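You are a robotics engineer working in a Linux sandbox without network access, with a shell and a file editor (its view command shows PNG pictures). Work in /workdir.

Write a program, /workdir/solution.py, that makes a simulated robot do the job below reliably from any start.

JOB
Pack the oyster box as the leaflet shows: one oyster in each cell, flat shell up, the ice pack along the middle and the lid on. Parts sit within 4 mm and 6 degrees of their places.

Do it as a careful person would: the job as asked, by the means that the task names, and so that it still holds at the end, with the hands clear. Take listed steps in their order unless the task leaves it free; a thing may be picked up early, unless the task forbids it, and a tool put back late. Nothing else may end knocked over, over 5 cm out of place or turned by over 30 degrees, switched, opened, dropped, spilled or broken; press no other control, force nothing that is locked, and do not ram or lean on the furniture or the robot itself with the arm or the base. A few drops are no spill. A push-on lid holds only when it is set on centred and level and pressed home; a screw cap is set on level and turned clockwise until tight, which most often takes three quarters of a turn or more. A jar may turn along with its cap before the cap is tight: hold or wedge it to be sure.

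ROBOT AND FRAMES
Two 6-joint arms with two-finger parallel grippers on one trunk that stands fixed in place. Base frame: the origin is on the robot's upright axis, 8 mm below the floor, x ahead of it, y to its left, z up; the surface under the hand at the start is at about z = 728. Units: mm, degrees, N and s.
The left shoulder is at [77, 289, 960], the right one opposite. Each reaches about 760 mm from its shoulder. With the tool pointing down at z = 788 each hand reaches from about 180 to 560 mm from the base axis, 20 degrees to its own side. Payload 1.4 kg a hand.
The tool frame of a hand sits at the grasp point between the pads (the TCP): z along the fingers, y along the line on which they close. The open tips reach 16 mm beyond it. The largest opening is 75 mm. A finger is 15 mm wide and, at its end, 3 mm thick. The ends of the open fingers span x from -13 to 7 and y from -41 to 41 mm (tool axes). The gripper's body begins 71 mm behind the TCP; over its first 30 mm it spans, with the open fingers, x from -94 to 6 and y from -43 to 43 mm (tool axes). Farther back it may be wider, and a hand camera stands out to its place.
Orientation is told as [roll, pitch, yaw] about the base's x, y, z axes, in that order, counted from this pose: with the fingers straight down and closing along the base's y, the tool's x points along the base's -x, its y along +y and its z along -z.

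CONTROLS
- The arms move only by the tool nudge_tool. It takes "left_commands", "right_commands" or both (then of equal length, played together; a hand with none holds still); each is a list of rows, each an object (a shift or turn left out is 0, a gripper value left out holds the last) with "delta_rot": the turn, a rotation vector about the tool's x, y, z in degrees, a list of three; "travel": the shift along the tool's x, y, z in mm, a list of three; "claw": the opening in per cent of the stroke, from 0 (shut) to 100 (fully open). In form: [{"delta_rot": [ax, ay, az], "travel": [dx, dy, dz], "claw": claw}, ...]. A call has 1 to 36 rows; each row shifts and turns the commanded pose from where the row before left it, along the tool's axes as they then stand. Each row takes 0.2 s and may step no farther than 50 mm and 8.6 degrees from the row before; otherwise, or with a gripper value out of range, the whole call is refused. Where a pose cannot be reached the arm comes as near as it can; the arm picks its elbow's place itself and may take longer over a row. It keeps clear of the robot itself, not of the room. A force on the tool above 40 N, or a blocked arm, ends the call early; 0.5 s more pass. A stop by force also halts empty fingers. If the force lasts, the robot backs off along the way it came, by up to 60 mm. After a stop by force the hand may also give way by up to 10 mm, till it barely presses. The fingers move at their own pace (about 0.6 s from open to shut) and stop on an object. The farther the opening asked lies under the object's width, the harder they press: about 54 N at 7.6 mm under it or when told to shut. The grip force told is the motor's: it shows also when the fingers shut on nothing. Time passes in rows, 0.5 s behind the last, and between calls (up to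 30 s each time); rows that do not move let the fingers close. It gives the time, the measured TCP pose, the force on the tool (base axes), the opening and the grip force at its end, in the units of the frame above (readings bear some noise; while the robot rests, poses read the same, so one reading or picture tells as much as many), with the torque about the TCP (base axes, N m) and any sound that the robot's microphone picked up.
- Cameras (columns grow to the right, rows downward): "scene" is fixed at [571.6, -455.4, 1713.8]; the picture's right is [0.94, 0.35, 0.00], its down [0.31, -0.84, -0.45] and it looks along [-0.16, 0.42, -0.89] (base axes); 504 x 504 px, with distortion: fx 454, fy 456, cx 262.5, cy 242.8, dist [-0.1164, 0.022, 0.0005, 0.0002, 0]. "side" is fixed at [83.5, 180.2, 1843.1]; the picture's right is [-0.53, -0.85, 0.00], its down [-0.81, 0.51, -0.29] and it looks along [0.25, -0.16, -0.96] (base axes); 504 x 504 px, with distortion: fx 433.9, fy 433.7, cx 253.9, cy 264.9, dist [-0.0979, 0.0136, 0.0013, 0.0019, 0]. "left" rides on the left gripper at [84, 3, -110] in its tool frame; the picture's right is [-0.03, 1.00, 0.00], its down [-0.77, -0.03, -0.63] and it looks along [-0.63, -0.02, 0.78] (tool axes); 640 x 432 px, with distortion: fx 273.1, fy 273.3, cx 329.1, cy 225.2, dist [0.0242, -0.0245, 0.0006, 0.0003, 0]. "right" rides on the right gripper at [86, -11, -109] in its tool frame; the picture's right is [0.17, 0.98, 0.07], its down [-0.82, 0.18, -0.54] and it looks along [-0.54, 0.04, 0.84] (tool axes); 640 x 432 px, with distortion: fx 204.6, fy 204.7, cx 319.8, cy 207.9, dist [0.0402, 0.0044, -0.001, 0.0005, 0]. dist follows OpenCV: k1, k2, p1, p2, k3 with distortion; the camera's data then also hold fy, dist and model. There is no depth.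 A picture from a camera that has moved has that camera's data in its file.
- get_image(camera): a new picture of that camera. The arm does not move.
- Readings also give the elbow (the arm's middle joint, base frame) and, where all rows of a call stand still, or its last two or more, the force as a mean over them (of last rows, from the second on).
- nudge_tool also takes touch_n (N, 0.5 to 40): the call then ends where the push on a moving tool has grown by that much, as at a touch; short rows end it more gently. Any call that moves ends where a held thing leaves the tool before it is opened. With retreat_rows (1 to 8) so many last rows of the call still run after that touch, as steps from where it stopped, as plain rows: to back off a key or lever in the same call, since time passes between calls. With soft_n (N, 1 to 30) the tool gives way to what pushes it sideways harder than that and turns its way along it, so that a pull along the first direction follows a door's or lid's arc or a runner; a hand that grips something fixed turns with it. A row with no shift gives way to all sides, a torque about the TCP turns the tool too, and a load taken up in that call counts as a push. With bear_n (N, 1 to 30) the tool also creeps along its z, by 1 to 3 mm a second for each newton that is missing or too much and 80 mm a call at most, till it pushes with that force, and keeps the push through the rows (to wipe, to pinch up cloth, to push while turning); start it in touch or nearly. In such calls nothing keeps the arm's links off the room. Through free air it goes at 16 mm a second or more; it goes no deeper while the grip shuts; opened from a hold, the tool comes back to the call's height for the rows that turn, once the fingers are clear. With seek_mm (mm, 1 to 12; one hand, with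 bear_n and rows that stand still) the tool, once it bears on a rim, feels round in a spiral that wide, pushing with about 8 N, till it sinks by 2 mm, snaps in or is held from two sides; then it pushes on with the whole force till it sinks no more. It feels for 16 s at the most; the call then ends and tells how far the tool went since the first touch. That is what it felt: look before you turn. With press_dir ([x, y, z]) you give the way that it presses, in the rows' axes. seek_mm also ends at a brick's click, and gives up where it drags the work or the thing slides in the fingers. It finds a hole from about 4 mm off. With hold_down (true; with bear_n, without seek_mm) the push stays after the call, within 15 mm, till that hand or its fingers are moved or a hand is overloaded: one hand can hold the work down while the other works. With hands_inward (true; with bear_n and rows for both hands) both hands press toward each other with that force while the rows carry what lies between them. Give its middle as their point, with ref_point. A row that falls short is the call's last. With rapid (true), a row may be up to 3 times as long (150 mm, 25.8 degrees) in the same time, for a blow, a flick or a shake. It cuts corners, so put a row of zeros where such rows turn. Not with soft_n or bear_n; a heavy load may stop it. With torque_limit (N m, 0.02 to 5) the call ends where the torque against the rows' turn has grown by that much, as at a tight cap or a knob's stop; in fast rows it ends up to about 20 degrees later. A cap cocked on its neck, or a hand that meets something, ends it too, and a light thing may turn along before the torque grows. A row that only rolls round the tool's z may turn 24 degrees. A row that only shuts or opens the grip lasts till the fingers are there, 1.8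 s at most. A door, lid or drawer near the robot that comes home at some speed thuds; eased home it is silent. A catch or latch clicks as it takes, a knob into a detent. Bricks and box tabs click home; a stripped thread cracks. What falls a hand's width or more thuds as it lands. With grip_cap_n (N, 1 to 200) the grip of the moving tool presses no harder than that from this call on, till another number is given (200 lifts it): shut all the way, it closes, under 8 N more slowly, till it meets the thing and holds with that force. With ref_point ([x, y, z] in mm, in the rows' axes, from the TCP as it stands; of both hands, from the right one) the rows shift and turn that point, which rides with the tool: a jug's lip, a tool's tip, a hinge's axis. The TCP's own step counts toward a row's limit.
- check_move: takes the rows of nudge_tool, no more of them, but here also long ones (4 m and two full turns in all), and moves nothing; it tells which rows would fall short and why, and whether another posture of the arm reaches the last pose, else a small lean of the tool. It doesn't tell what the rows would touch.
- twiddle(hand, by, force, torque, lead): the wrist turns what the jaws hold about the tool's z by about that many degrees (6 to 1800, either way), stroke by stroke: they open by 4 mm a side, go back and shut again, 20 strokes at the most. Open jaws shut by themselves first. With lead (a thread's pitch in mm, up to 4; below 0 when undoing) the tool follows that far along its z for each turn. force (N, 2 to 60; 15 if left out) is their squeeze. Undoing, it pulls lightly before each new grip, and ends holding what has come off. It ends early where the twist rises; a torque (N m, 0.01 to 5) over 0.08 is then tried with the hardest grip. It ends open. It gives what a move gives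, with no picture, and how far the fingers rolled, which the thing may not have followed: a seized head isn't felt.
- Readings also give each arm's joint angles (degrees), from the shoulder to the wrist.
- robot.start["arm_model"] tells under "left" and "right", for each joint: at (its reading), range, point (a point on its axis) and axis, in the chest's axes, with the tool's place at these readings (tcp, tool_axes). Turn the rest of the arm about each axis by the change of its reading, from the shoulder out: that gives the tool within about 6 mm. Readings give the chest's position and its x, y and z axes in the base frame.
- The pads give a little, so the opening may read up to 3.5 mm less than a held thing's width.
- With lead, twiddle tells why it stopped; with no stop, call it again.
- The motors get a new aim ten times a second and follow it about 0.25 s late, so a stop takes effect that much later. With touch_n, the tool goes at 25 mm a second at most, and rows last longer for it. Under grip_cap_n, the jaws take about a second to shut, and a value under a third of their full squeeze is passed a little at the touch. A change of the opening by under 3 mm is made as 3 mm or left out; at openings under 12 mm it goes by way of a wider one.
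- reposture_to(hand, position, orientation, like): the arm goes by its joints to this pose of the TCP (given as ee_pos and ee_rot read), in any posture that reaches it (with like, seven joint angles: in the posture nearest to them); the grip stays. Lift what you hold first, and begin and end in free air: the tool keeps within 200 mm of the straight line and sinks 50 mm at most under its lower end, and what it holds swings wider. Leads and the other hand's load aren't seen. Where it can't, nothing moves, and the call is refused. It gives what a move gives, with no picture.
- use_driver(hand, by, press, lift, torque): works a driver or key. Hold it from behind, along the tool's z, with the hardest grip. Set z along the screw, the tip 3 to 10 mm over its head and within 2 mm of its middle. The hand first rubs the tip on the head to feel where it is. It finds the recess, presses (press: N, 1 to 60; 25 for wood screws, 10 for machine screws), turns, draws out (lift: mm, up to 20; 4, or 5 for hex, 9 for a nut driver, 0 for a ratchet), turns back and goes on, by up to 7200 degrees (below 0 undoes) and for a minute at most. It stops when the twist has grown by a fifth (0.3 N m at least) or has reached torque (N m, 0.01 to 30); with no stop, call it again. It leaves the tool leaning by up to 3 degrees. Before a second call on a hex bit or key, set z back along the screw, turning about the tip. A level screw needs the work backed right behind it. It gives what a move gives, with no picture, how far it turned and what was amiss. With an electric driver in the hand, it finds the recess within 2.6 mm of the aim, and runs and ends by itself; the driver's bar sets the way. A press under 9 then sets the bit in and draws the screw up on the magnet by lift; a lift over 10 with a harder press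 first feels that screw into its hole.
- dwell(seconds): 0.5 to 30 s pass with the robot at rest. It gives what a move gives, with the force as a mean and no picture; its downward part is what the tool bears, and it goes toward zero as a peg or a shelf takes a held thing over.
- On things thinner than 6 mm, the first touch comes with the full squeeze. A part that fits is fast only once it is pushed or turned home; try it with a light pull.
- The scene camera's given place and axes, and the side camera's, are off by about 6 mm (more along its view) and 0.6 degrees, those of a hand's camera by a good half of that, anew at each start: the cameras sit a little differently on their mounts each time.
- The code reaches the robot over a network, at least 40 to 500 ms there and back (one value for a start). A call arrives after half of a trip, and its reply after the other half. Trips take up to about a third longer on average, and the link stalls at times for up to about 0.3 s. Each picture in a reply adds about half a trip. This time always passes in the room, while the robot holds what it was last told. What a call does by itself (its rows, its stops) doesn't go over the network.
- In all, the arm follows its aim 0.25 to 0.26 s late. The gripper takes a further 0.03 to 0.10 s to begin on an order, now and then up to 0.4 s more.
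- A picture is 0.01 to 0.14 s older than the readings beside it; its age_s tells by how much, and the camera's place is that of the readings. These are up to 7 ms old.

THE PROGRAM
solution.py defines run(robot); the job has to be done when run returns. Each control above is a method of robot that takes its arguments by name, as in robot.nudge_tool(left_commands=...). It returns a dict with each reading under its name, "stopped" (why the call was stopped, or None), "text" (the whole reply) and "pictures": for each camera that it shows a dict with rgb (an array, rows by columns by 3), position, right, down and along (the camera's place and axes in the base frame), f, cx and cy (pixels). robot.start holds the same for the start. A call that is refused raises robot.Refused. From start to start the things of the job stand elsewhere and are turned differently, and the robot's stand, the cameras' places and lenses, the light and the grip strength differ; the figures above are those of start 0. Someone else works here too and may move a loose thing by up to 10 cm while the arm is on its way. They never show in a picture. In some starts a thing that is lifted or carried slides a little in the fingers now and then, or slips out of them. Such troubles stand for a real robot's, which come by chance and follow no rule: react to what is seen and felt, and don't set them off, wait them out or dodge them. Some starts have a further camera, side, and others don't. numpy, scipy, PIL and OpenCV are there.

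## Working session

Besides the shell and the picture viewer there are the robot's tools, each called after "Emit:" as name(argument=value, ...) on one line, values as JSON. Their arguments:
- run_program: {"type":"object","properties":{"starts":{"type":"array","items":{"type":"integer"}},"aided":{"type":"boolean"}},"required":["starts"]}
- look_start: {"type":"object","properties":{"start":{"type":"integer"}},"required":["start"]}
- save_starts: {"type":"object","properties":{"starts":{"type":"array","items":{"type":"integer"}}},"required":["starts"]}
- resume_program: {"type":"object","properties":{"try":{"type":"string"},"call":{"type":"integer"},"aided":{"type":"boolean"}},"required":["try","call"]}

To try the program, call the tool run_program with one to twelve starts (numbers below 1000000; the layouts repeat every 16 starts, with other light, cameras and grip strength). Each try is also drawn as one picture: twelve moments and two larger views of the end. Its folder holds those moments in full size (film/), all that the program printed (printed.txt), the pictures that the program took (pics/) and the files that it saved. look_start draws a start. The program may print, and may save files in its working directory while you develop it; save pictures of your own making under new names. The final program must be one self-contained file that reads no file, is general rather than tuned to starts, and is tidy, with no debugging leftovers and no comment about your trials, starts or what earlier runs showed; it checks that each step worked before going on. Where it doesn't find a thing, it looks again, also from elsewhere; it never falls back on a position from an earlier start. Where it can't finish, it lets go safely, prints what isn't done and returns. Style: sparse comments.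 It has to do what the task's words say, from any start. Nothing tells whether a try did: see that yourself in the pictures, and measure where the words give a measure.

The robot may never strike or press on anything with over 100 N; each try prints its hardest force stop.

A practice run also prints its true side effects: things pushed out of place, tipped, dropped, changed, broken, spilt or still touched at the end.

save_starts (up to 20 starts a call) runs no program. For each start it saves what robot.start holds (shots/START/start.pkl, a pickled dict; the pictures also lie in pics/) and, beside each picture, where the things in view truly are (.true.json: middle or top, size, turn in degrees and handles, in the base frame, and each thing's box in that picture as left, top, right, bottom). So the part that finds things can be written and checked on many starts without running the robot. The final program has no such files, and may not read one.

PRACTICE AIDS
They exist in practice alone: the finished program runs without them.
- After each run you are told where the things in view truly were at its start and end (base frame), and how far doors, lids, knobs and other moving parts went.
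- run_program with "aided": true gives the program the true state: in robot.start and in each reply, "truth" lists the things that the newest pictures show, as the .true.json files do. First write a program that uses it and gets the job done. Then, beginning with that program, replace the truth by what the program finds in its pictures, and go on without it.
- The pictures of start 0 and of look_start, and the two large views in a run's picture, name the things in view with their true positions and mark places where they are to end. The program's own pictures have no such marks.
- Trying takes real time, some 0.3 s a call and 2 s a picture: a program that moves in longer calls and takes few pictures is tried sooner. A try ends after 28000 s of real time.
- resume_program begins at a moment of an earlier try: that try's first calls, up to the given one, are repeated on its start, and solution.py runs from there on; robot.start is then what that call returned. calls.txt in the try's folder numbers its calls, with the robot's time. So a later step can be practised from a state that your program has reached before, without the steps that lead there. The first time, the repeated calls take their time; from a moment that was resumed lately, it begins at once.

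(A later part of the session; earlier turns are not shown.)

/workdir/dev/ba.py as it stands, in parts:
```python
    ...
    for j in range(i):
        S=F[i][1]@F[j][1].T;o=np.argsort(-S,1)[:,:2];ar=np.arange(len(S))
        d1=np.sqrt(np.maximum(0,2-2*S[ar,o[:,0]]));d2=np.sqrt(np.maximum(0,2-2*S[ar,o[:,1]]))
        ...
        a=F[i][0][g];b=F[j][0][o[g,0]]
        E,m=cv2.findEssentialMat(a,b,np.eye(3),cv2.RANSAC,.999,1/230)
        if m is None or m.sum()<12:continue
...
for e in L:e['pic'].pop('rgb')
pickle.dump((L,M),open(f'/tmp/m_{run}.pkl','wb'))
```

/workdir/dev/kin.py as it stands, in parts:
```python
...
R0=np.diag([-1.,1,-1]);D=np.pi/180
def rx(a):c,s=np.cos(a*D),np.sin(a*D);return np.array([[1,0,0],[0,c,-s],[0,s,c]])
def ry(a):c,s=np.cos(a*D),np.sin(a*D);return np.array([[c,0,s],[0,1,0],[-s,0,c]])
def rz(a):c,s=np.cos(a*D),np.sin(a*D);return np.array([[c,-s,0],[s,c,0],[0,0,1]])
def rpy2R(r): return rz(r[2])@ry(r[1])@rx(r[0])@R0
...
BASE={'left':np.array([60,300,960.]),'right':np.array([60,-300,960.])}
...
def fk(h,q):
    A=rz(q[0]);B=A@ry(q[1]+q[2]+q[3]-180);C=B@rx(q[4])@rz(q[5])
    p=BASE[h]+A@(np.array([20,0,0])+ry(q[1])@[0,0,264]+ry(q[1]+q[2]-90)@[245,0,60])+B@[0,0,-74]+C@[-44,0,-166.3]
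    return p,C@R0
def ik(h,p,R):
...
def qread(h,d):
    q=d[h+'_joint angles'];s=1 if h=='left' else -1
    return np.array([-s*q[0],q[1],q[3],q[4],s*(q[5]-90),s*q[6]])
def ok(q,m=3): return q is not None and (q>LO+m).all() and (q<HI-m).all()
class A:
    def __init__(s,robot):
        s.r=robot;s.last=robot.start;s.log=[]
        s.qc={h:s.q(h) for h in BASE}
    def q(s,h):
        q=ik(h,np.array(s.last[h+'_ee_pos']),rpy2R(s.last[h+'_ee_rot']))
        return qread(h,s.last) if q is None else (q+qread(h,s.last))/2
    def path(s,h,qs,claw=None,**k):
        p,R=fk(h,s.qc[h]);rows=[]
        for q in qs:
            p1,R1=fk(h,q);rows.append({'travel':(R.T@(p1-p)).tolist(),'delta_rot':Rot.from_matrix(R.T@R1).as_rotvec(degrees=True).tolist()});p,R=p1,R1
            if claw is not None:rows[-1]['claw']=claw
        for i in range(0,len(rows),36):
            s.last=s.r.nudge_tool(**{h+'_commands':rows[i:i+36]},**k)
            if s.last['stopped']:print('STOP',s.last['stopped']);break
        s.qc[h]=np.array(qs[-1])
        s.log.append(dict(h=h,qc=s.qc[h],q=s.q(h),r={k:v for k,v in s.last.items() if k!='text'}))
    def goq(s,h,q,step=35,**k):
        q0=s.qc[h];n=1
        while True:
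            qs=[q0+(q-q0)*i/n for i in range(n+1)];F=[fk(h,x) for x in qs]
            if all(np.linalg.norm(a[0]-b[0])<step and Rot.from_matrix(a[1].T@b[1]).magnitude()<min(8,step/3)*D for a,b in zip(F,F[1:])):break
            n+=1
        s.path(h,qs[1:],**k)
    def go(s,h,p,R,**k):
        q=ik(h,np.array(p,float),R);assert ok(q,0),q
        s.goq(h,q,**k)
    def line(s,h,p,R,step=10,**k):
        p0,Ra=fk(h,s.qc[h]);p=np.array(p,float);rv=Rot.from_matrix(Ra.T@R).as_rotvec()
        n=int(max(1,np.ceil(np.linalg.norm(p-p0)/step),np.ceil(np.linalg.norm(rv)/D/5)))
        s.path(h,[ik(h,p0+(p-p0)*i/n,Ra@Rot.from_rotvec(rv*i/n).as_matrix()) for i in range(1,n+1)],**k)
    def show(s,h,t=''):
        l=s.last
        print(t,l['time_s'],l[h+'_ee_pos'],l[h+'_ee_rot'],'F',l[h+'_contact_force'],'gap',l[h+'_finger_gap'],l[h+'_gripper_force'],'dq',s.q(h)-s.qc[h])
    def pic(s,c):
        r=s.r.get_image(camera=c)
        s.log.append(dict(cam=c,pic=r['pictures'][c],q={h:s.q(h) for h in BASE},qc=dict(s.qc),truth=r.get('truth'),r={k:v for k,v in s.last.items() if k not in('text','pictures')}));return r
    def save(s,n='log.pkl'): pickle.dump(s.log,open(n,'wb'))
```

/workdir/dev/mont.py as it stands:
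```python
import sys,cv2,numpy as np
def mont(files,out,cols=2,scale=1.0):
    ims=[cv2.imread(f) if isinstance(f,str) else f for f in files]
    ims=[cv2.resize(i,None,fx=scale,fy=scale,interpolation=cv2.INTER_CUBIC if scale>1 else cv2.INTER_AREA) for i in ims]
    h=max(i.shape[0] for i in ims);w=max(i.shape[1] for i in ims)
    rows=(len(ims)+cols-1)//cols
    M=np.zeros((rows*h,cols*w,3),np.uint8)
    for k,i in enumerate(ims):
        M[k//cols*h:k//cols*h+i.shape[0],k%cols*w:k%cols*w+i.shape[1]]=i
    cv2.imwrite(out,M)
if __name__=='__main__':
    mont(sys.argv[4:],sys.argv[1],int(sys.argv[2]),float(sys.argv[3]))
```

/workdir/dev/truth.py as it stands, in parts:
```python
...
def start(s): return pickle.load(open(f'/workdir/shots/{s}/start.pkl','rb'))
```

View /workdir/v/a.png

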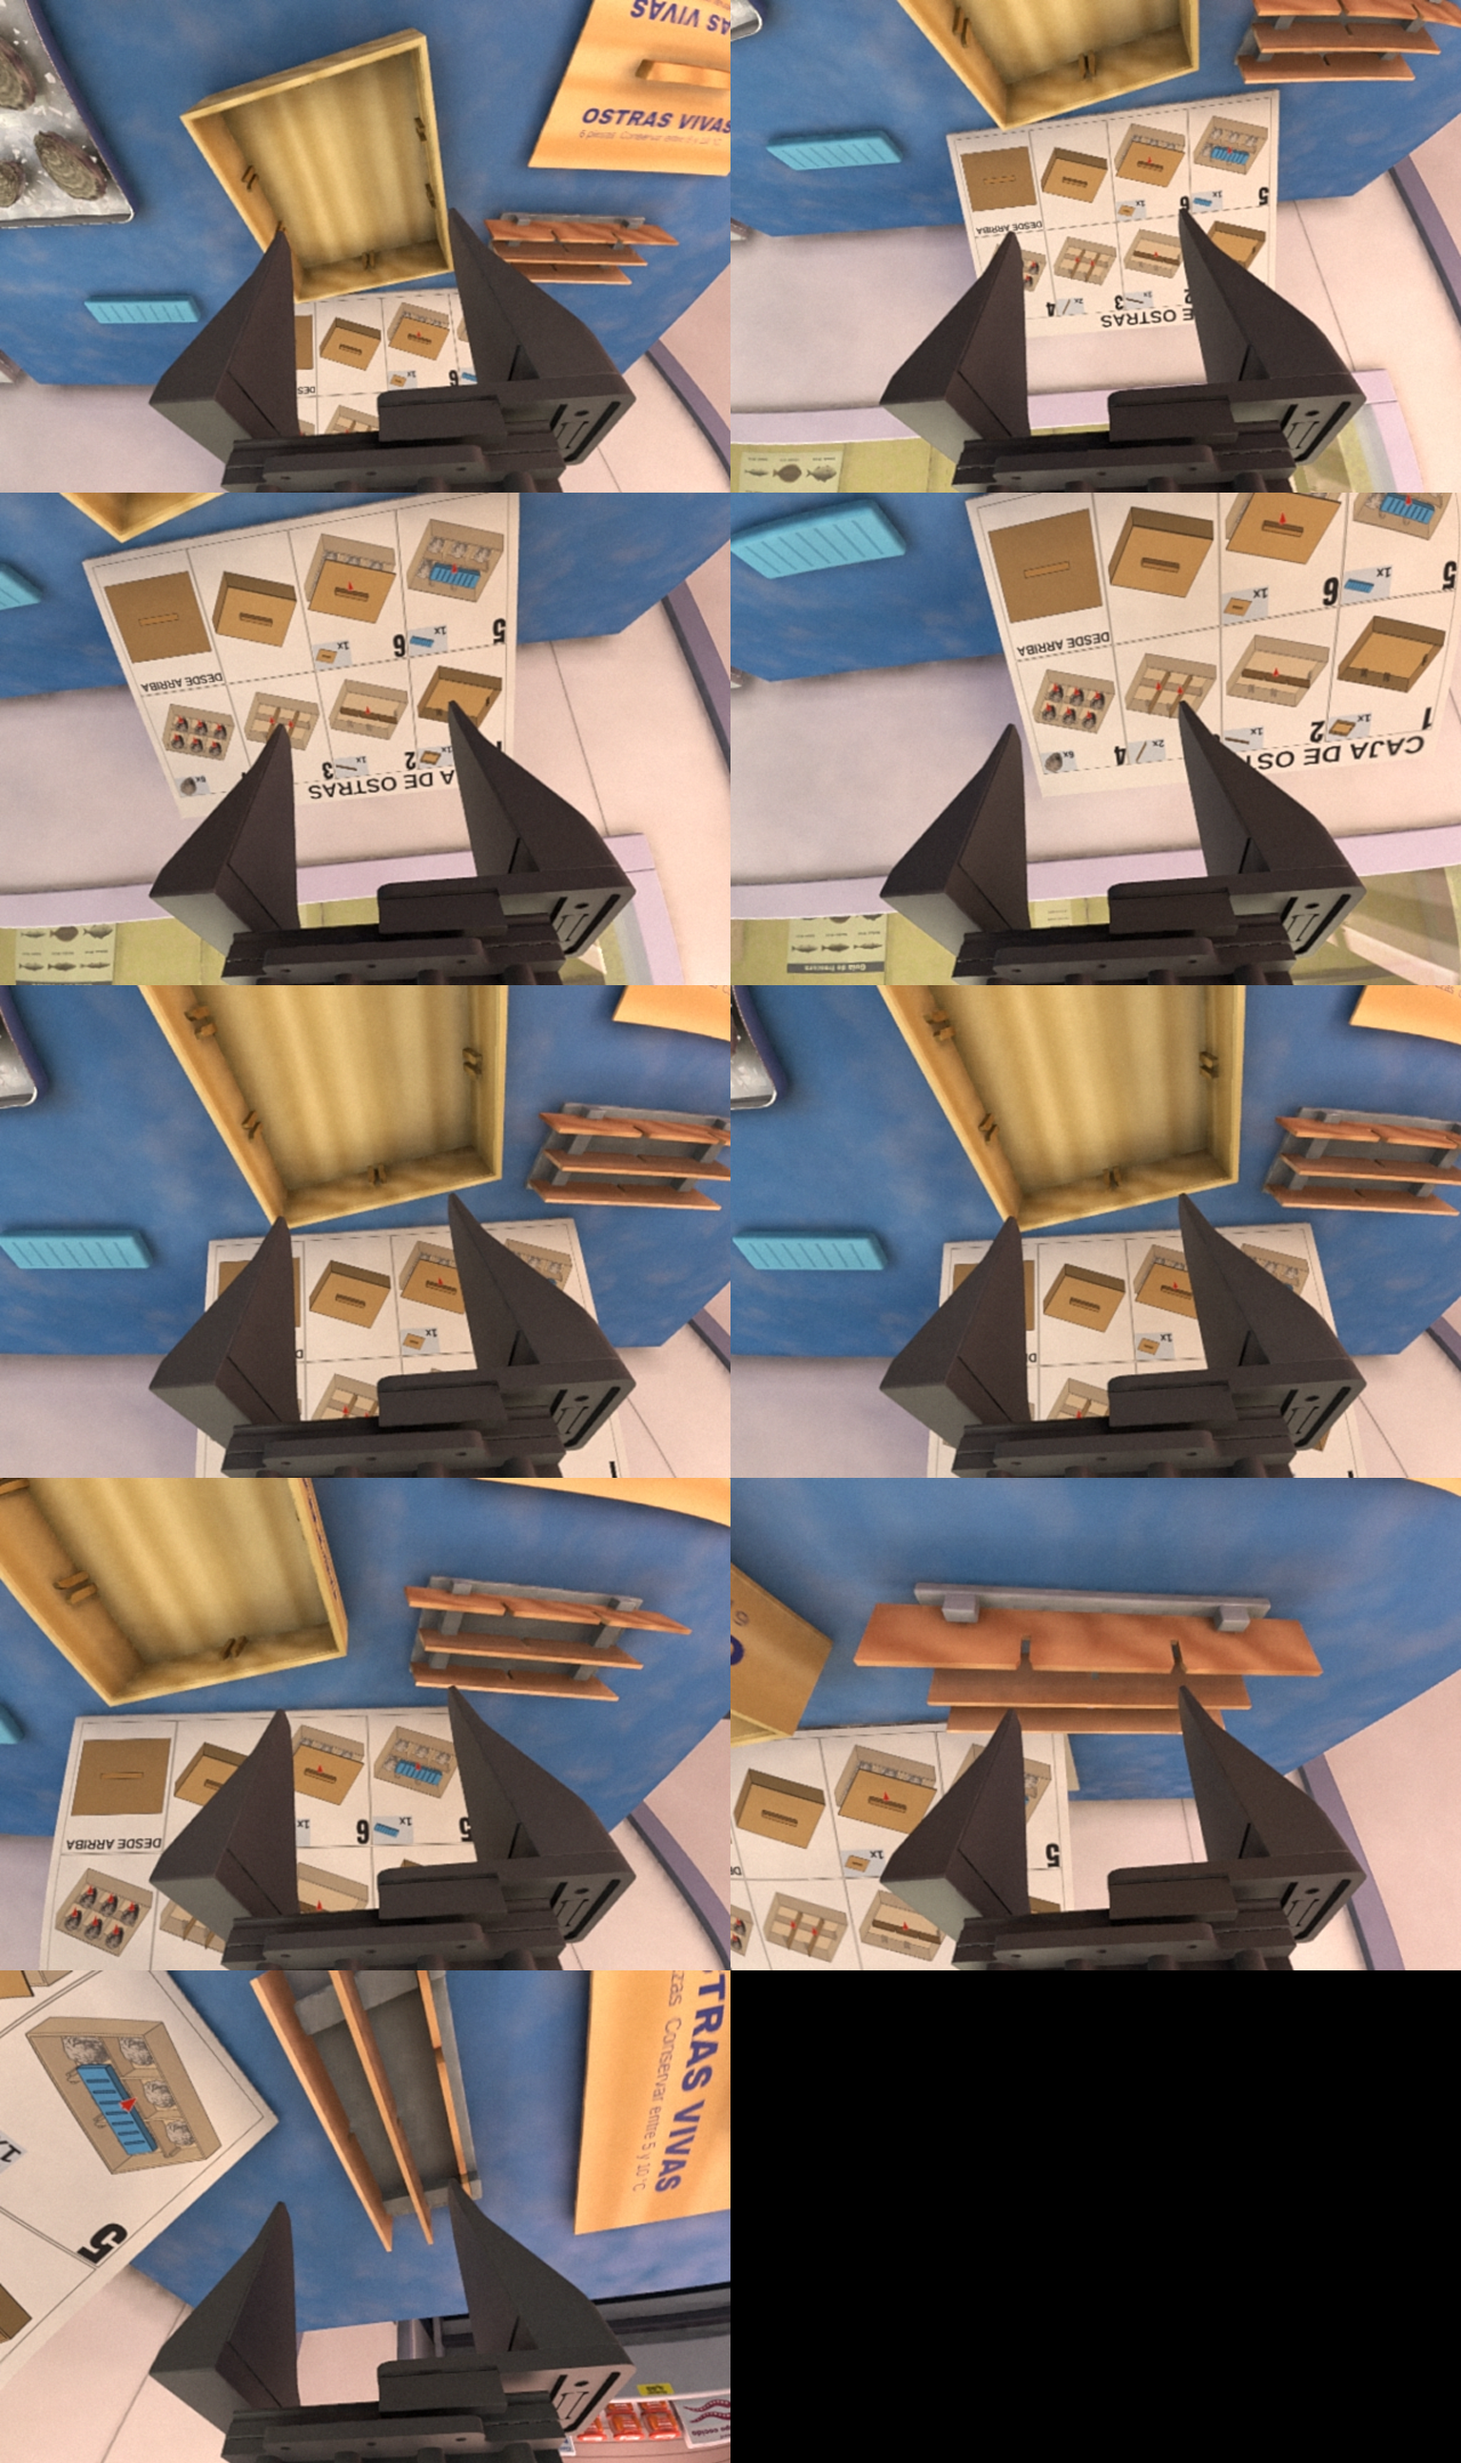

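```bash
cd /workdir/dev; cat > ba2.py <<'E'
import sys
from kin import *
def camR(p): return Rot.from_matrix(np.c_[p['right'],p['down'],p['along']]).as_matrix()
run=sys.argv[1]
L,M=pickle.load(open(f'/tmp/m_{run}.pkl','rb'))
n=len(L)
I=np.concatenate([[m[0]]*len(m[2]) for m in M]);J=np.concatenate([[m[1]]*len(m[2]) for m in M])
def ray(x):x=np.c_[x,np.ones(len(x))];return x/np.linalg.norm(x,axis=1)[:,None]
a=ray(np.concatenate([m[2] for m in M]));b=ray(np.concatenate([m[3] for m in M]))
R0s=np.array([camR(e['pic']) for e in L]);C0=np.array([e['pic']['position'] for e in L])
R=R0s.copy();C=C0.copy()
import scipy.sparse as sp
for sc in [15,10,6,4,3,2,1.5,1,1,.7,.5,.5,.5,.5]:
    u=np.einsum('nij,nj->ni',R[I],a);v=np.einsum('nij,nj->ni',R[J],b);t=C[J]-C[I]
    den=np.sqrt((np.cross(t,u)**2).sum(1)+(np.cross(t,v)**2).sum(1))/230
    r=(t*np.cross(u,v)).sum(1)/den
    jt=np.cross(u,v)/den[:,None]-r[:,None]*t/(t*t).sum(1)[:,None]
    Jm=np.c_[-jt,np.cross(u,np.cross(v,t))/den[:,None],jt,np.cross(v,np.cross(t,u))/den[:,None]]
    w=1/(1+(r/sc)**2)/max(sc,.5)
    cols=np.c_[I[:,None]*6+np.arange(6),J[:,None]*6+np.arange(6)]
    S=sp.csr_matrix(((Jm*w[:,None]).ravel(),(np.repeat(np.arange(len(r)),12),cols.ravel())),shape=(len(r),6*n))
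    pr=np.tile([1/10]*3+[1/.05]*3,n)**2
    x0=np.c_[C-C0,Rot.from_matrix(R@R0s.transpose(0,2,1)).as_rotvec()].ravel()
    dx=-np.linalg.solve((S.T@S).toarray()+np.diag(pr),S.T@(r*w)+pr*x0).reshape(n,6)
    C+=dx[:,:3];R=Rot.from_rotvec(dx[:,3:]).as_matrix()@R
print(np.median(abs(r)),(abs(r)<1).mean())
cnt=np.bincount(np.r_[I[abs(r)<1],J[abs(r)<1]],minlength=n)
pickle.dump((L,R,C,cnt),open(f'/tmp/p_{run}.pkl','wb'))
E
cat > ba3.py <<'E'
import sys
from kin import *
from scipy.optimize import least_squares
def camR(p): return Rot.from_matrix(np.c_[p['right'],p['down'],p['along']]).as_matrix()
def rv(v):return Rot.from_rotvec(v,degrees=True).as_matrix()
for run in sys.argv[1:]:
  L,R,C,cnt=pickle.load(open(f'/tmp/p_{run}.pkl','rb'))
  for h in BASE:
    idx=[i for i,e in enumerate(L) if e['cam']==h and cnt[i]>300]
    Q=np.array([L[i]['q'][h] for i in idx]);DQ=Q-np.array([L[i]['qc'][h] for i in idx])
    F=[fk(h,q) for q in Q]
    tc=np.array([f[1].T@(L[i]['pic']['position']-f[0]) for f,i in zip(F,idx)]);Rc=Rot.from_matrix([f[1].T@camR(L[i]['pic']) for f,i in zip(F,idx)])
    print(run,h,len(idx),'mount sd',tc.std(0),(Rc*Rc.mean().inv()).as_rotvec(degrees=True).std(0))
    tc=tc.mean(0);Rc=Rc.mean().as_matrix()
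    def res(x,use):
        x=x*use;o=[]
        for q,dq,i in zip(Q,DQ,idx):
            p,Rt=fk(h,q+x[:6]+x[18:24]*dq)
            c=p+Rt@(tc+x[6:9]);Rr=Rt@rv(x[9:12])@Rc
            G=rv(x[15:18]);c=G@(c-BASE[h])+BASE[h]+x[12:15];Rr=G@Rr
            o.append(np.r_[C[i]-c,Rot.from_matrix(R[i]@Rr.T).as_rotvec(degrees=True)*4])
        return np.array(o)
    for name,on in [('gauge',[2]),('joint',[0,2]),('tool',[1,2]),('both',[0,1,2]),('dq',[0,1,2,3])]:
        use=np.repeat([k in on for k in range(4)],6)
        s=least_squares(lambda x:np.r_[res(x,use).ravel(),x*.03],np.zeros(24),loss='soft_l1')
        r=res(s.x,use);print('  ',name,r.std(0)/[1,1,1,4,4,4],s.x[use] if name in('both',) else '')
E
export OMP_NUM_THREADS=1 OPENBLAS_NUM_THREADS=1; for s in 0 6; do python3 ba2.py 004_start$s; done; python3 ba3.py 004_start0 004_start6
```

```text
0.1439213323653199 0.867026437060393
0.15041147930830936 0.872769326572369
004_start0 left 36 mount sd [0.87 3.18 1.09] [0.91 0.46 1.21]
   gauge [2.38 1.71 2.08 0.45 0.72 1.04] 
   joint [1.88 1.64 1.14 0.46 0.71 0.99] 
   tool [1.97 1.38 2.18 0.41 0.7  1.02] 
   both [1.74 1.56 1.04 0.4  0.69 1.01] [ 0.06  1.61 -0.65 -0.65 -0.18  1.01  0.79 -0.55  1.26  0.3  -0.02  0.32 -0.85  0.49  4.74  0.13 -0.22  0.04]
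   dq [0.83 0.58 0.72 0.24 0.3  0.25] 
004_start0 right 36 mount sd [0.84 2.76 1.29] [0.63 0.54 1.17]
   gauge [3.31 3.44 2.56 0.56 0.43 0.89] 
   joint [2.78 3.41 1.17 0.42 0.44 0.89] 
   tool [2.24 1.42 2.6  0.41 0.47 0.88] 
   both [1.88 1.4  0.85 0.39 0.43 0.88] [ 0.07  0.82  0.32 -2.24  0.11 -0.54  4.46 -0.04 -2.65  0.09 -0.2  -0.18 -2.49  1.32  6.27  0.07  0.16  0.03]
   dq [0.54 0.63 0.52 0.19 0.19 0.2 ] 
004_start6 left 36 mount sd [0.86 2.92 0.76] [0.79 0.33 1.14]
   gauge [2.37 2.7  1.57 0.4  0.46 0.52] 
   joint [2.19 1.87 0.85 0.2  0.39 0.52] 
   tool [1.31 1.45 1.59 0.48 0.31 0.49] 
   both [1.05 1.06 0.76 0.18 0.29 0.5 ] [-0.49  0.41  0.38  0.99  0.03  0.49  1.38  0.15  6.25 -0.26 -0.17 -0.59  9.8   3.44 10.06  0.86  0.51 -0.52]
   dq [0.78 0.6  0.69 0.15 0.24 0.27] 
004_start6 right 36 mount sd [0.77 2.84 1.17] [0.72 0.52 1.18]
   gauge [5.29 5.14 4.55 0.58 0.8  0.64] 
   joint [2.73 4.85 1.35 0.21 0.33 0.44] 
   tool [1.36 1.54 3.21 0.36 0.3  0.56] 
   both [1.01 1.01 0.73 0.21 0.29 0.44] [ -0.18   1.22  -0.23  -1.7   -1.69   2.61   5.58  -0.85  -1.49   0.08  -0.04  -1.69 -12.54   5.66   2.88   0.89   0.2   -0.17]
   dq [0.71 0.72 0.72 0.18 0.2  0.17] 
```

```bash
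cd /workdir/dev; python3 - <<'E'
import re
s=open('ba3.py').read()
s=s.replace("    Q=np.array([L[i]['q'][h] for i in idx]);","""    from truth import start
    d=start(int(run.split('start')[1]));m=d['arm_model'][h];p0,Rt0=fk(h,qread(h,{h+'_joint angles':m['at']}));pc=d['pictures'][h]
    tc=Rt0.T@(pc['position']-p0);Rc=Rt0.T@camR(pc)
    Q=np.array([ik(h,L[i]['pic']['position']-camR(L[i]['pic'])@Rc.T@tc,camR(L[i]['pic'])@Rc.T) for i in idx]);print('moved',(Q-np.array([L[i]['q'][h] for i in idx])).std(0),np.median(abs(Q-np.array([L[i]['qc'][h] for i in idx])),0));""")
s=s.replace("name in('both',)","name in('dq',)")
open('ba3.py','w').write(s)
E
export OMP_NUM_THREADS=1 OPENBLAS_NUM_THREADS=1;  python3 ba3.py 004_start0 004_start6; head -2 ../runs/004_start0/printed.txt
```

```text
moved [0.11 0.15 0.18 0.93 0.48 1.24] [0.28 0.96 0.86 0.81 0.75 1.15]
004_start0 left 36 mount sd [0. 0. 0.] [0. 0. 0.]
   gauge [1.3  1.19 1.31 0.26 0.39 0.24] 
   joint [0.8  0.82 0.62 0.23 0.37 0.25] 
   tool [0.73 0.76 1.36 0.24 0.24 0.27] 
   both [0.62 0.74 0.64 0.23 0.25 0.26] 
   dq [0.45 0.5  0.47 0.1  0.12 0.09] [ 0.06  0.97  0.1  -0.99 -0.    0.77  0.22 -0.4  -1.24  0.29 -0.17  0.15 -0.53  0.05  4.49  0.07  0.32  0.08  0.44  0.06  0.07  0.23  0.2   0.22]
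moved [0.11 0.1  0.16 0.69 0.54 1.21] [0.29 1.07 1.01 0.86 0.93 1.21]
004_start0 right 36 mount sd [0. 0. 0.] [0. 0. 0.]
   gauge [2.53 2.89 2.83 0.55 0.43 0.32] 
   joint [2.   2.75 0.74 0.23 0.22 0.32] 
   tool [1.02 0.91 3.01 0.41 0.42 0.34] 
   both [0.64 0.8  0.48 0.19 0.22 0.32] 
   dq [0.39 0.4  0.37 0.14 0.1  0.09] [ 0.08  0.13  0.32 -2.46  0.18 -0.4   4.   -0.21 -4.14  0.14 -0.12  0.14 -3.96 -0.14  5.85 -0.39  0.83  0.09  0.5   0.06  0.1   0.21  0.18  0.2 ]
moved [0.09 0.12 0.15 0.82 0.37 1.17] [0.38 0.91 0.85 0.8  0.75 1.25]
004_start6 left 36 mount sd [0. 0. 0.] [0. 0. 0.]
   gauge [2.14 2.68 1.86 0.51 0.62 0.73] 
   joint [2.09 1.76 1.09 0.43 0.61 0.72] 
   tool [1.96 1.73 1.86 0.46 0.58 0.75] 
   both [1.7  1.36 1.09 0.37 0.57 0.74] 
   dq [1.01 0.62 0.68 0.15 0.27 0.17] [-0.48  0.45  0.77  0.34  0.19  0.37  1.24  0.16  5.43 -0.15 -0.05 -0.53  9.73  2.91 11.34  0.65  0.48 -0.49  0.37  0.09 -0.01  0.46  0.32  0.57]
moved [0.09 0.13 0.19 0.78 0.48 1.19] [0.43 1.09 0.98 0.88 1.03 1.41]
004_start6 right 36 mount sd [0. 0. 0.] [0. 0. 0.]
   gauge [5.92 4.83 4.37 0.76 0.82 0.93] 
   joint [2.25 4.35 1.54 0.48 0.52 0.74] 
   tool [1.57 1.38 3.11 0.67 0.61 0.87] 
   both [1.23 1.11 1.17 0.43 0.58 0.72] 
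   dq [0.76 0.55 0.64 0.24 0.24 0.15] [ -0.2    0.87   0.03  -1.97  -1.73   2.72   5.08  -0.83  -1.68   0.01   0.11  -1.77 -12.91   5.42   3.69   0.76   0.43  -0.22   0.34   0.05   0.09   0.52   0.38   0.54]
[-31.62  16.49  83.87  79.41   0.18  31.12] [-31.6  16.5  83.9  79.4   0.2  31.1]
[ 31.31  15.8   84.46  79.65   0.78 -30.81] [ 31.3  15.8  84.5  79.6   0.8 -30.8]
```

```bash
cd /workdir; python3 - <<'E'
s=open('dev/kin.py').read()
s=s.replace("def path(s,h,qs,claw=None,**k):\n        p,R=fk(h,s.qc[h]);rows=[]","def path(s,h,qs,claw=None,still=0,**k):\n        p,R=fk(h,s.qc[h]);rows=[];qs=list(qs)+[qs[-1]]*still")
s=s.replace("class A:","_out=open('out.txt','w') if __name__!='kin' else None\ndef P(*a):print(*a,file=_out,flush=True)\nclass A:")
s=s.replace("print(t,l[","P(t,l[").replace("print('STOP'","P('STOP'")
open('dev/kin.py','w').write(s)
E
cat dev/kin.py > solution.py; cat >> solution.py <<'E'
def run(robot):
    a=A(robot);rng=np.random.default_rng(1)
    T={t['name']:t for t in robot.start['truth']}
    box=np.array(T['oyster box']['centre']);z0=T['oyster box']['foot_top_z'][0]
    park={'left':np.array([25,10,90,70,0,0.]),'right':np.array([-25,10,90,70,0,0.])}
    for h in BASE:a.goq(h,park[h])
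    h='left'
    for sg in(1,-1):
        a.goq(h,a.qc[h]+sg*np.array([10,10,-10,-10,10,10.]))
        for i in range(6):
            P('settle',a.last['time_s'],a.q(h)-a.qc[h]);a.path(h,[a.qc[h]],still=0 if i<4 else 30)
    q0=a.q(h)
    for sg in(1,-1):
        for i in range(14):
            a.path(h,[a.qc[h]+sg*np.array([.1,.25,-.25,-.25,.25,.25])],still=4);P('step',a.q(h)-q0,a.q(h)-a.qc[h],a.last['left_mean force'])
    a.goq(h,park[h],still=5)
    a.pic('scene');a.pic('side')
    for h in BASE:
        other=np.array(T['box lid' if h=='left' else 'ice pan']['centre'])
        n=0
        while n<24:
            tgt=box+(other-box)*rng.uniform(0,.8)
            R=rpy2R([0,0,rng.uniform(-150,150)]);R=rx(rng.uniform(-25,25))@ry(rng.uniform(-35,15))@R
            cam=tgt-R@[-.42,0,.9]*rng.uniform(250,380);p=cam-R@[82,0,-108]
            q=ik(h,p,R)
            if not ok(q,5) or p[2]<z0+130 or cam[2]<z0+170 or min(p[0],cam[0])<220 or max(p[0],cam[0],(p+R@[-94,0,-80])[0])>box[0]+190 or (p+R@[-94,0,-80])[0]<220:continue
            if min(fk(h,a.qc[h]+(q-a.qc[h])*t)[0][2] for t in np.linspace(0,1,10))<z0+115:continue
            a.goq(h,q,still=8);a.show(h);a.pic(h);n+=1
        a.goq(h,park[h])
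    a.save();a.log=[]
    if 'leaflet' in T:
        c=np.array(T['leaflet']['centre']);c[2]=z0;Y=rz(T['leaflet']['yaw']+90)
        for h,u,v in[('right',-155,175),('left',155,60),('left',-50,175),('left',50,175)]:
            pt=c+Y@[-110+.55*v,u,.835*v]
            R=Y@ry(-28)@R0;cam=pt-R@[-.42,0,.9]*175;p=cam-R@[82,0,-108]
            if ok(ik(h,p,R)):
                a.go(h,p+[-80,0,40],R);a.line(h,p,R,still=6);a.pic(h);a.line(h,p+[-80,0,40],R,step=30)
            if h=='right':a.goq(h,park[h])
    a.save('log2.pkl')
E
```

```text
(no output)
```

Emit:
run_program(starts=[9,15], aided=true)

```text
start 9: the program ran to its end; ended at 364 s after 154 calls; force stops 0; side effects: none; picture: runs/005_start9/film.png
truly, at the start (base frame, mm): oyster box middle [326.0, 128.0, 745.0], turned -178.0 degrees; long divider middle [408.0, 474.0, 739.0], turned -68.0 degrees; short divider middle [440.0, 487.0, 739.0], turned 112.0 degrees; short divider middle [472.0, 500.0, 739.0], turned 112.0 degrees; cupped oyster middle [358.0, -93.0, 734.0], turned 72.0 degrees; cupped oyster middle [355.0, -183.0, 734.0], turned 14.0 degrees; cupped oyster middle [362.0, -269.0, 734.0], turned -97.0 degrees; cupped oyster middle [218.0, -121.0, 734.0], turned -101.0 degrees; cupped oyster middle [197.0, -209.0, 734.0], turned 110.0 degrees; cupped oyster middle [210.0, -290.0, 734.0], turned 77.0 degrees; ice pack middle [470.0, -206.0, 721.0], turned -93.0 degrees; box lid middle [252.0, 387.0, 727.0], turned -84.0 degrees; ice pan middle [279.0, -191.0, 721.0], turned -90.0 degrees; leaflet middle [617.0, 122.0, 836.0], turned -89.0 degrees; divider block middle [440.0, 487.0, 722.0], turned -68.0 degrees
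truly, at the end (base frame, mm): oyster box middle [326.0, 128.0, 745.0], turned -178.0 degrees; long divider middle [408.0, 474.0, 739.0], turned -68.0 degrees; short divider middle [440.0, 487.0, 739.0], turned 112.0 degrees; short divider middle [472.0, 500.0, 739.0], turned 112.0 degrees; cupped oyster middle [358.0, -93.0, 734.0], turned 72.0 degrees; cupped oyster middle [355.0, -183.0, 734.0], turned 14.0 degrees; cupped oyster middle [362.0, -269.0, 734.0], turned -97.0 degrees; cupped oyster middle [218.0, -121.0, 734.0], turned -101.0 degrees; cupped oyster middle [210.0, -290.0, 734.0], turned 77.0 degrees; ice pack middle [470.0, -206.0, 721.0], turned -93.0 degrees; box lid middle [252.0, 387.0, 727.0], turned -84.0 degrees; leaflet middle [617.0, 122.0, 836.0], turned -89.0 degrees; ice pan middle [279.0, -191.0, 721.0], turned -90.0 degrees; divider block middle [440.0, 487.0, 722.0], turned -68.0 degrees; yellow gift tin middle [299.0, -729.0, 723.0], turned -56.0 degrees

start 15: the program ran to its end; ended at 333 s after 158 calls; force stops 0; side effects: none; picture: runs/005_start15/film.png
truly, at the start (base frame, mm): oyster box middle [329.0, 237.0, 746.0], turned -168.0 degrees; long divider middle [387.0, 578.0, 740.0], turned -102.0 degrees; short divider middle [425.0, 559.0, 740.0], turned 83.0 degrees; short divider middle [458.0, 555.0, 740.0], turned 83.0 degrees; cupped oyster middle [371.0, 43.0, 736.0], turned -156.0 degrees; cupped oyster middle [394.0, -47.0, 736.0], turned 27.0 degrees; cupped oyster middle [413.0, -163.0, 736.0], turned -143.0 degrees; cupped oyster middle [287.0, 10.0, 736.0], turned -42.0 degrees; cupped oyster middle [291.0, -82.0, 736.0], turned 6.0 degrees; cupped oyster middle [320.0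, -149.0, 736.0], turned -72.0 degrees; ice pack middle [631.0, -110.0, 722.0], turned 2.0 degrees; box lid middle [208.0, 511.0, 728.0], turned -72.0 degrees; ice pan middle [350.0, -62.0, 722.0], turned -78.0 degrees; divider block middle [425.0, 559.0, 723.0], turned -97.0 degrees; leaflet middle [605.0, 198.0, 838.0], turned -77.0 degrees
truly, at the end (base frame, mm): oyster box middle [329.0, 237.0, 746.0], turned -168.0 degrees; long divider middle [387.0, 578.0, 740.0], turned -102.0 degrees; short divider middle [425.0, 559.0, 740.0], turned 83.0 degrees; short divider middle [458.0, 555.0, 740.0], turned 83.0 degrees; cupped oyster middle [371.0, 43.0, 736.0], turned -156.0 degrees; cupped oyster middle [394.0, -47.0, 736.0], turned 27.0 degrees; cupped oyster middle [413.0, -163.0, 736.0], turned -143.0 degrees; cupped oyster middle [287.0, 10.0, 736.0], turned -42.0 degrees; cupped oyster middle [291.0, -82.0, 736.0], turned 6.0 degrees; cupped oyster middle [320.0, -149.0, 736.0], turned -72.0 degrees; ice pack middle [631.0, -110.0, 722.0], turned 2.0 degrees; box lid middle [208.0, 511.0, 728.0], turned -72.0 degrees; leaflet middle [605.0, 198.0, 838.0], turned -77.0 degrees; yellow gift tin middle [546.0, -631.0, 725.0], turned -6.0 degrees; divider block middle [425.0, 559.0, 723.0], turned -97.0 degrees; ice pan middle [350.0, -62.0, 722.0], turned -78.0 degrees
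```

```bash
cd /workdir; r=$(ls -d runs/*start9); head -40 $r/out.txt; grep STOP runs/*/out.txt; cd dev; python3 - <<'E'
import pickle,glob,cv2
from mont import mont
ims=[]
for r in sorted(glob.glob('../runs/*/log2.pkl')):
    for e in pickle.load(open(r,'rb')):
        if 'cam' in e: ims.append(e['pic']['rgb'][260:20:-1,470:170:-1,::-1].copy())
mont([ims[0],ims[4],ims[1],ims[2]],'../v/a.png',2,2.2)
E
```

```text
settle 6.4 [-0.38 -0.78  0.72  1.4  -1.33 -1.49]
settle 7.3 [-0.3  -0.73  0.64  1.04 -0.73 -0.84]
settle 8.2 [-0.31 -0.72  0.63  1.05 -0.73 -0.83]
settle 9.1 [-0.31 -0.72  0.62  1.06 -0.73 -0.83]
settle 10.0 [-0.31 -0.72  0.62  1.06 -0.73 -0.83]
settle 16.9 [-0.31 -0.72  0.62  1.06 -0.73 -0.83]
settle 25.2 [ 0.69  1.31 -1.13 -0.92  1.21  1.19]
settle 26.1 [ 0.62  1.29 -1.1  -0.3   0.57  0.28]
settle 27.0 [ 0.62  1.29 -1.1  -0.3   0.57  0.28]
settle 27.9 [ 0.62  1.29 -1.1  -0.3   0.57  0.28]
settle 28.8 [ 0.62  1.29 -1.1  -0.3   0.57  0.28]
settle 35.7 [ 0.62  1.29 -1.1  -0.3   0.52  0.28]
step [ 0.03  0.01 -0.01 -0.01  0.05  0.02] [ 0.54  1.05 -0.85 -0.05  0.33  0.06] [4.88, 3.0, 2.1]
step [-0.    0.02 -0.02 -0.01  0.16  0.1 ] [ 0.41  0.81 -0.61  0.2   0.18 -0.11] [4.29, 3.29, 2.27]
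step [ 0.01  0.03 -0.01 -0.08  0.16  0.09] [ 0.33  0.57 -0.35  0.38 -0.07 -0.38] [1.49, 1.69, 0.46]
step [ 0.09 -0.01  0.01 -0.1   0.16  0.11] [ 0.3   0.28 -0.08  0.6  -0.32 -0.61] [2.28, 1.5, 1.14]
step [ 0.01  0.01  0.06 -0.17  0.27  0.14] [ 0.12  0.05  0.22  0.78 -0.46 -0.83] [-0.38, 0.49, -0.12]
step [ 0.09  0.03  0.08 -0.7   0.43  0.31] [ 0.1  -0.18  0.48  0.5  -0.54 -0.9 ] [-1.43, -0.21, -1.1]
step [ 0.08 -0.    0.12 -0.76  0.62  0.71] [-0.   -0.46  0.78  0.69 -0.61 -0.76] [-3.16, -1.08, -1.78]
step [ 0.11  0.04  0.08 -1.2   0.87  1.13] [-0.08 -0.68  0.99  0.5  -0.61 -0.58] [-4.93, -2.34, -2.95]
step [ 0.22  0.1   0.02 -1.16  0.87  1.22] [-0.07 -0.86  1.18  0.79 -0.85 -0.75] [-6.44, -2.89, -3.78]
step [ 0.29  0.11 -0.   -1.79  0.99  1.25] [-0.1  -1.1   1.41  0.41 -0.99 -0.97] [-6.33, -2.93, -3.06]
step [ 0.25  0.48 -0.32 -1.82  1.7   1.78] [-0.24 -0.98  1.34  0.63 -0.53 -0.69] [-7.09, -3.42, -3.82]
step [ 0.36  0.89 -0.98 -2.02  1.78  2.02] [-0.23 -0.82  0.93  0.68 -0.7  -0.7 ] [-5.71, -3.53, -3.32]
step [ 0.39  1.06 -1.14 -2.08  1.79  2.14] [-0.3  -0.9   1.02  0.88 -0.93 -0.83] [-6.67, -4.09, -4.08]
step [ 0.58  1.09 -1.16 -2.73  1.97  2.24] [-0.21 -1.12  1.25  0.47 -1.01 -0.97] [-6.37, -3.98, -3.36]
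step [ 0.56  1.07 -1.15 -2.72  1.97  2.26] [-0.13 -0.89  1.    0.23 -0.75 -0.7 ] [-6.45, -3.44, -3.7]
step [ 0.48  1.05 -1.14 -2.61  1.96  2.19] [-0.1  -0.66  0.77  0.09 -0.52 -0.53] [-4.9, -2.54, -2.68]
step [ 0.51  1.04 -1.21 -2.59  1.86  2.21] [ 0.02 -0.42  0.45 -0.14 -0.37 -0.26] [-1.31, -0.39, -0.14]
step [ 0.49  1.03 -1.19 -2.6   1.85  2.18] [ 0.1  -0.18  0.22 -0.4  -0.12 -0.03] [0.18, 0.01, 0.27]
step [ 0.29  1.03 -1.24 -2.54  1.85  2.14] [-0.    0.06 -0.08 -0.59  0.13  0.17] [2.3, 1.14, 1.05]
step [ 0.27  0.98 -1.17 -2.22  1.8   2.15] [ 0.09  0.27 -0.26 -0.52  0.32  0.43] [2.21, 1.24, 1.11]
step [ 0.27  1.05 -1.25 -1.66  1.73  2.05] [ 0.19  0.59 -0.59 -0.2   0.5   0.59] [1.86, 1.03, 0.25]
step [ 0.22  1.01 -1.1  -1.68  1.63  1.71] [ 0.24  0.8  -0.69 -0.48  0.66  0.49] [4.78, 2.88, 2.56]
step [ 0.19  1.   -0.64 -1.58  1.56  1.6 ] [ 0.3   1.04 -0.48 -0.63  0.84  0.63] [5.87, 3.86, 2.24]
step [ 0.19  1.   -0.66 -1.18  0.98  1.25] [ 0.4   1.29 -0.75 -0.48  0.5   0.54] [5.84, 3.37, 2.13]
step [ 0.06  0.72 -0.62 -0.68  0.96  1.13] [ 0.37  1.26 -0.96 -0.23  0.73  0.67] [5.85, 3.82, 2.14]
step [-0.05  0.38 -0.12 -0.7   0.96  1.14] [ 0.37  1.17 -0.71 -0.49  0.98  0.92] [6.25, 4.36, 2.57]
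step [-0.04  0.11  0.09 -0.5   0.29  0.34] [ 0.47  1.15 -0.75 -0.54  0.56  0.38] [6.4, 3.88, 2.63]
step [-0.18 -0.08  0.29 -0.21  0.26  0.13] [ 0.44  1.2  -0.8  -0.51  0.79  0.41] [5.59, 3.65, 2.29]
```

View /workdir/v/a.png

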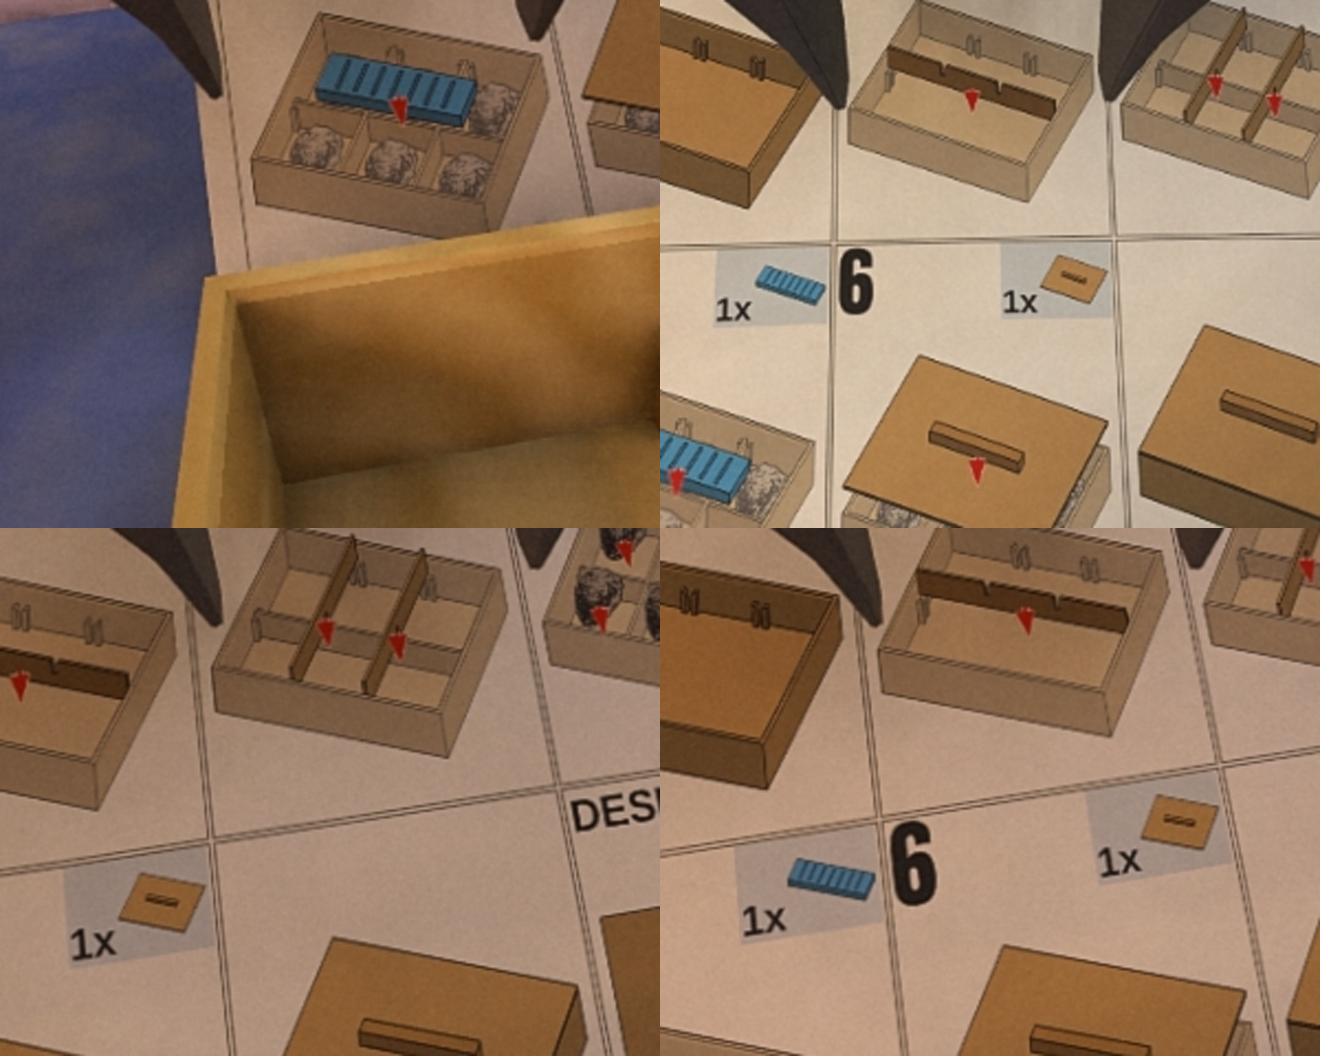

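```bash
cd /workdir/dev; export OMP_NUM_THREADS=1 OPENBLAS_NUM_THREADS=1; sed -i 's/o=np.argsort(-S,1)\[:,:2\];ar=np.arange(len(S))/ar=np.arange(len(S));o1=S.argmax(1);S2=S.copy();S2[ar,o1]=0;o=np.c_[o1,S2.argmax(1)]/; s/cv2.RANSAC,.999,1\/230)/cv2.USAC_FAST,.99,1\/230,300)/' ba.py; time (for s in 9 15; do (python3 ba.py 005_start$s; python3 ba2.py 005_start$s) & done; wait); python3 ba3.py 005_start9 005_start15
```

```text
550 20070
0.1412376190258009 0.8969606377678127
718 31505
0.1495738995841225 0.853737501983812
moved [0.03 0.03 0.04 0.05 0.05 0.03] [0.44 0.79 0.78 0.75 0.82 0.72]
005_start9 left 23 mount sd [0. 0. 0.] [0. 0. 0.]
   gauge [4.36 3.69 4.3  1.05 0.74 0.25] 
   joint [2.2  1.8  1.22 0.28 0.28 0.25] 
   tool [2.95 1.28 3.71 0.96 0.42 0.26] 
   both [1.84 1.17 1.06 0.19 0.32 0.24] 
   dq [1.85 0.98 0.96 0.17 0.31 0.09] [ -0.84   0.45  -0.35   3.65   0.07   1.91   1.27  -1.03  -0.96  -0.    -0.22   0.45  13.81   5.23 -15.12  -0.44  -1.26  -0.84   0.51   0.14   0.01   0.07   0.06   0.07]
moved [0.03 0.04 0.06 0.03 0.03 0.04] [0.35 1.03 0.93 0.51 0.63 0.66]
005_start9 right 19 mount sd [0. 0. 0.] [0. 0. 0.]
   gauge [5.55 5.02 4.55 0.5  1.06 0.27] 
   joint [2.79 2.93 1.   0.13 0.19 0.22] 
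   tool [2.03 2.58 3.55 0.34 0.78 0.27] 
   both [0.97 0.9  0.48 0.15 0.18 0.21] 
   dq [0.93 0.82 0.43 0.14 0.17 0.09] [ -1.17   0.47  -1.08  -3.47   0.66   3.94   5.24  -1.2    1.91   0.01   0.08  -1.58 -28.41   5.41  18.59  -1.18   1.54  -1.18   0.32   0.03   0.02   0.12   0.09   0.14]
moved [0.04 0.07 0.06 0.09 0.11 0.05] [0.32 0.85 0.73 0.49 0.61 0.7 ]
005_start15 left 22 mount sd [0. 0. 0.] [0. 0. 0.]
   gauge [2.48 3.34 2.95 0.96 0.52 0.27] 
   joint [1.92 3.41 1.73 0.46 0.39 0.25] 
   tool [1.84 1.77 3.14 0.79 0.46 0.29] 
   both [1.2  1.97 1.65 0.41 0.34 0.24] 
   dq [1.12 1.85 1.66 0.4  0.32 0.17] [-0.53 -0.14  0.29 -2.01 -1.34  0.6   4.04  0.02 -5.11  0.09 -0.3   0.32 -2.65  4.57  4.22  0.46  1.11 -0.54  0.42  0.07  0.01  0.05  0.14  0.09]
moved [0.03 0.07 0.1  0.09 0.08 0.04] [0.29 0.98 1.07 0.67 0.7  0.63]
005_start15 right 24 mount sd [0. 0. 0.] [0. 0. 0.]
   gauge [4.76 2.61 2.28 0.82 0.45 0.22] 
   joint [0.8  1.01 0.47 0.23 0.15 0.19] 
   tool [0.73 0.72 0.74 0.13 0.14 0.17] 
   both [0.66 0.71 0.42 0.14 0.09 0.16] 
   dq [0.28 0.34 0.34 0.1  0.08 0.06] [ -0.76   0.72   0.11  -0.16  -0.34   2.64  -0.02  -0.75   0.95  -0.18   0.22  -1.01 -13.36   7.34   6.52  -0.28   0.77  -0.76   0.49   0.03   0.     0.06   0.12   0.08]
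real	0m19.269s
user	0m30.156s
sys	0m1.849s
```

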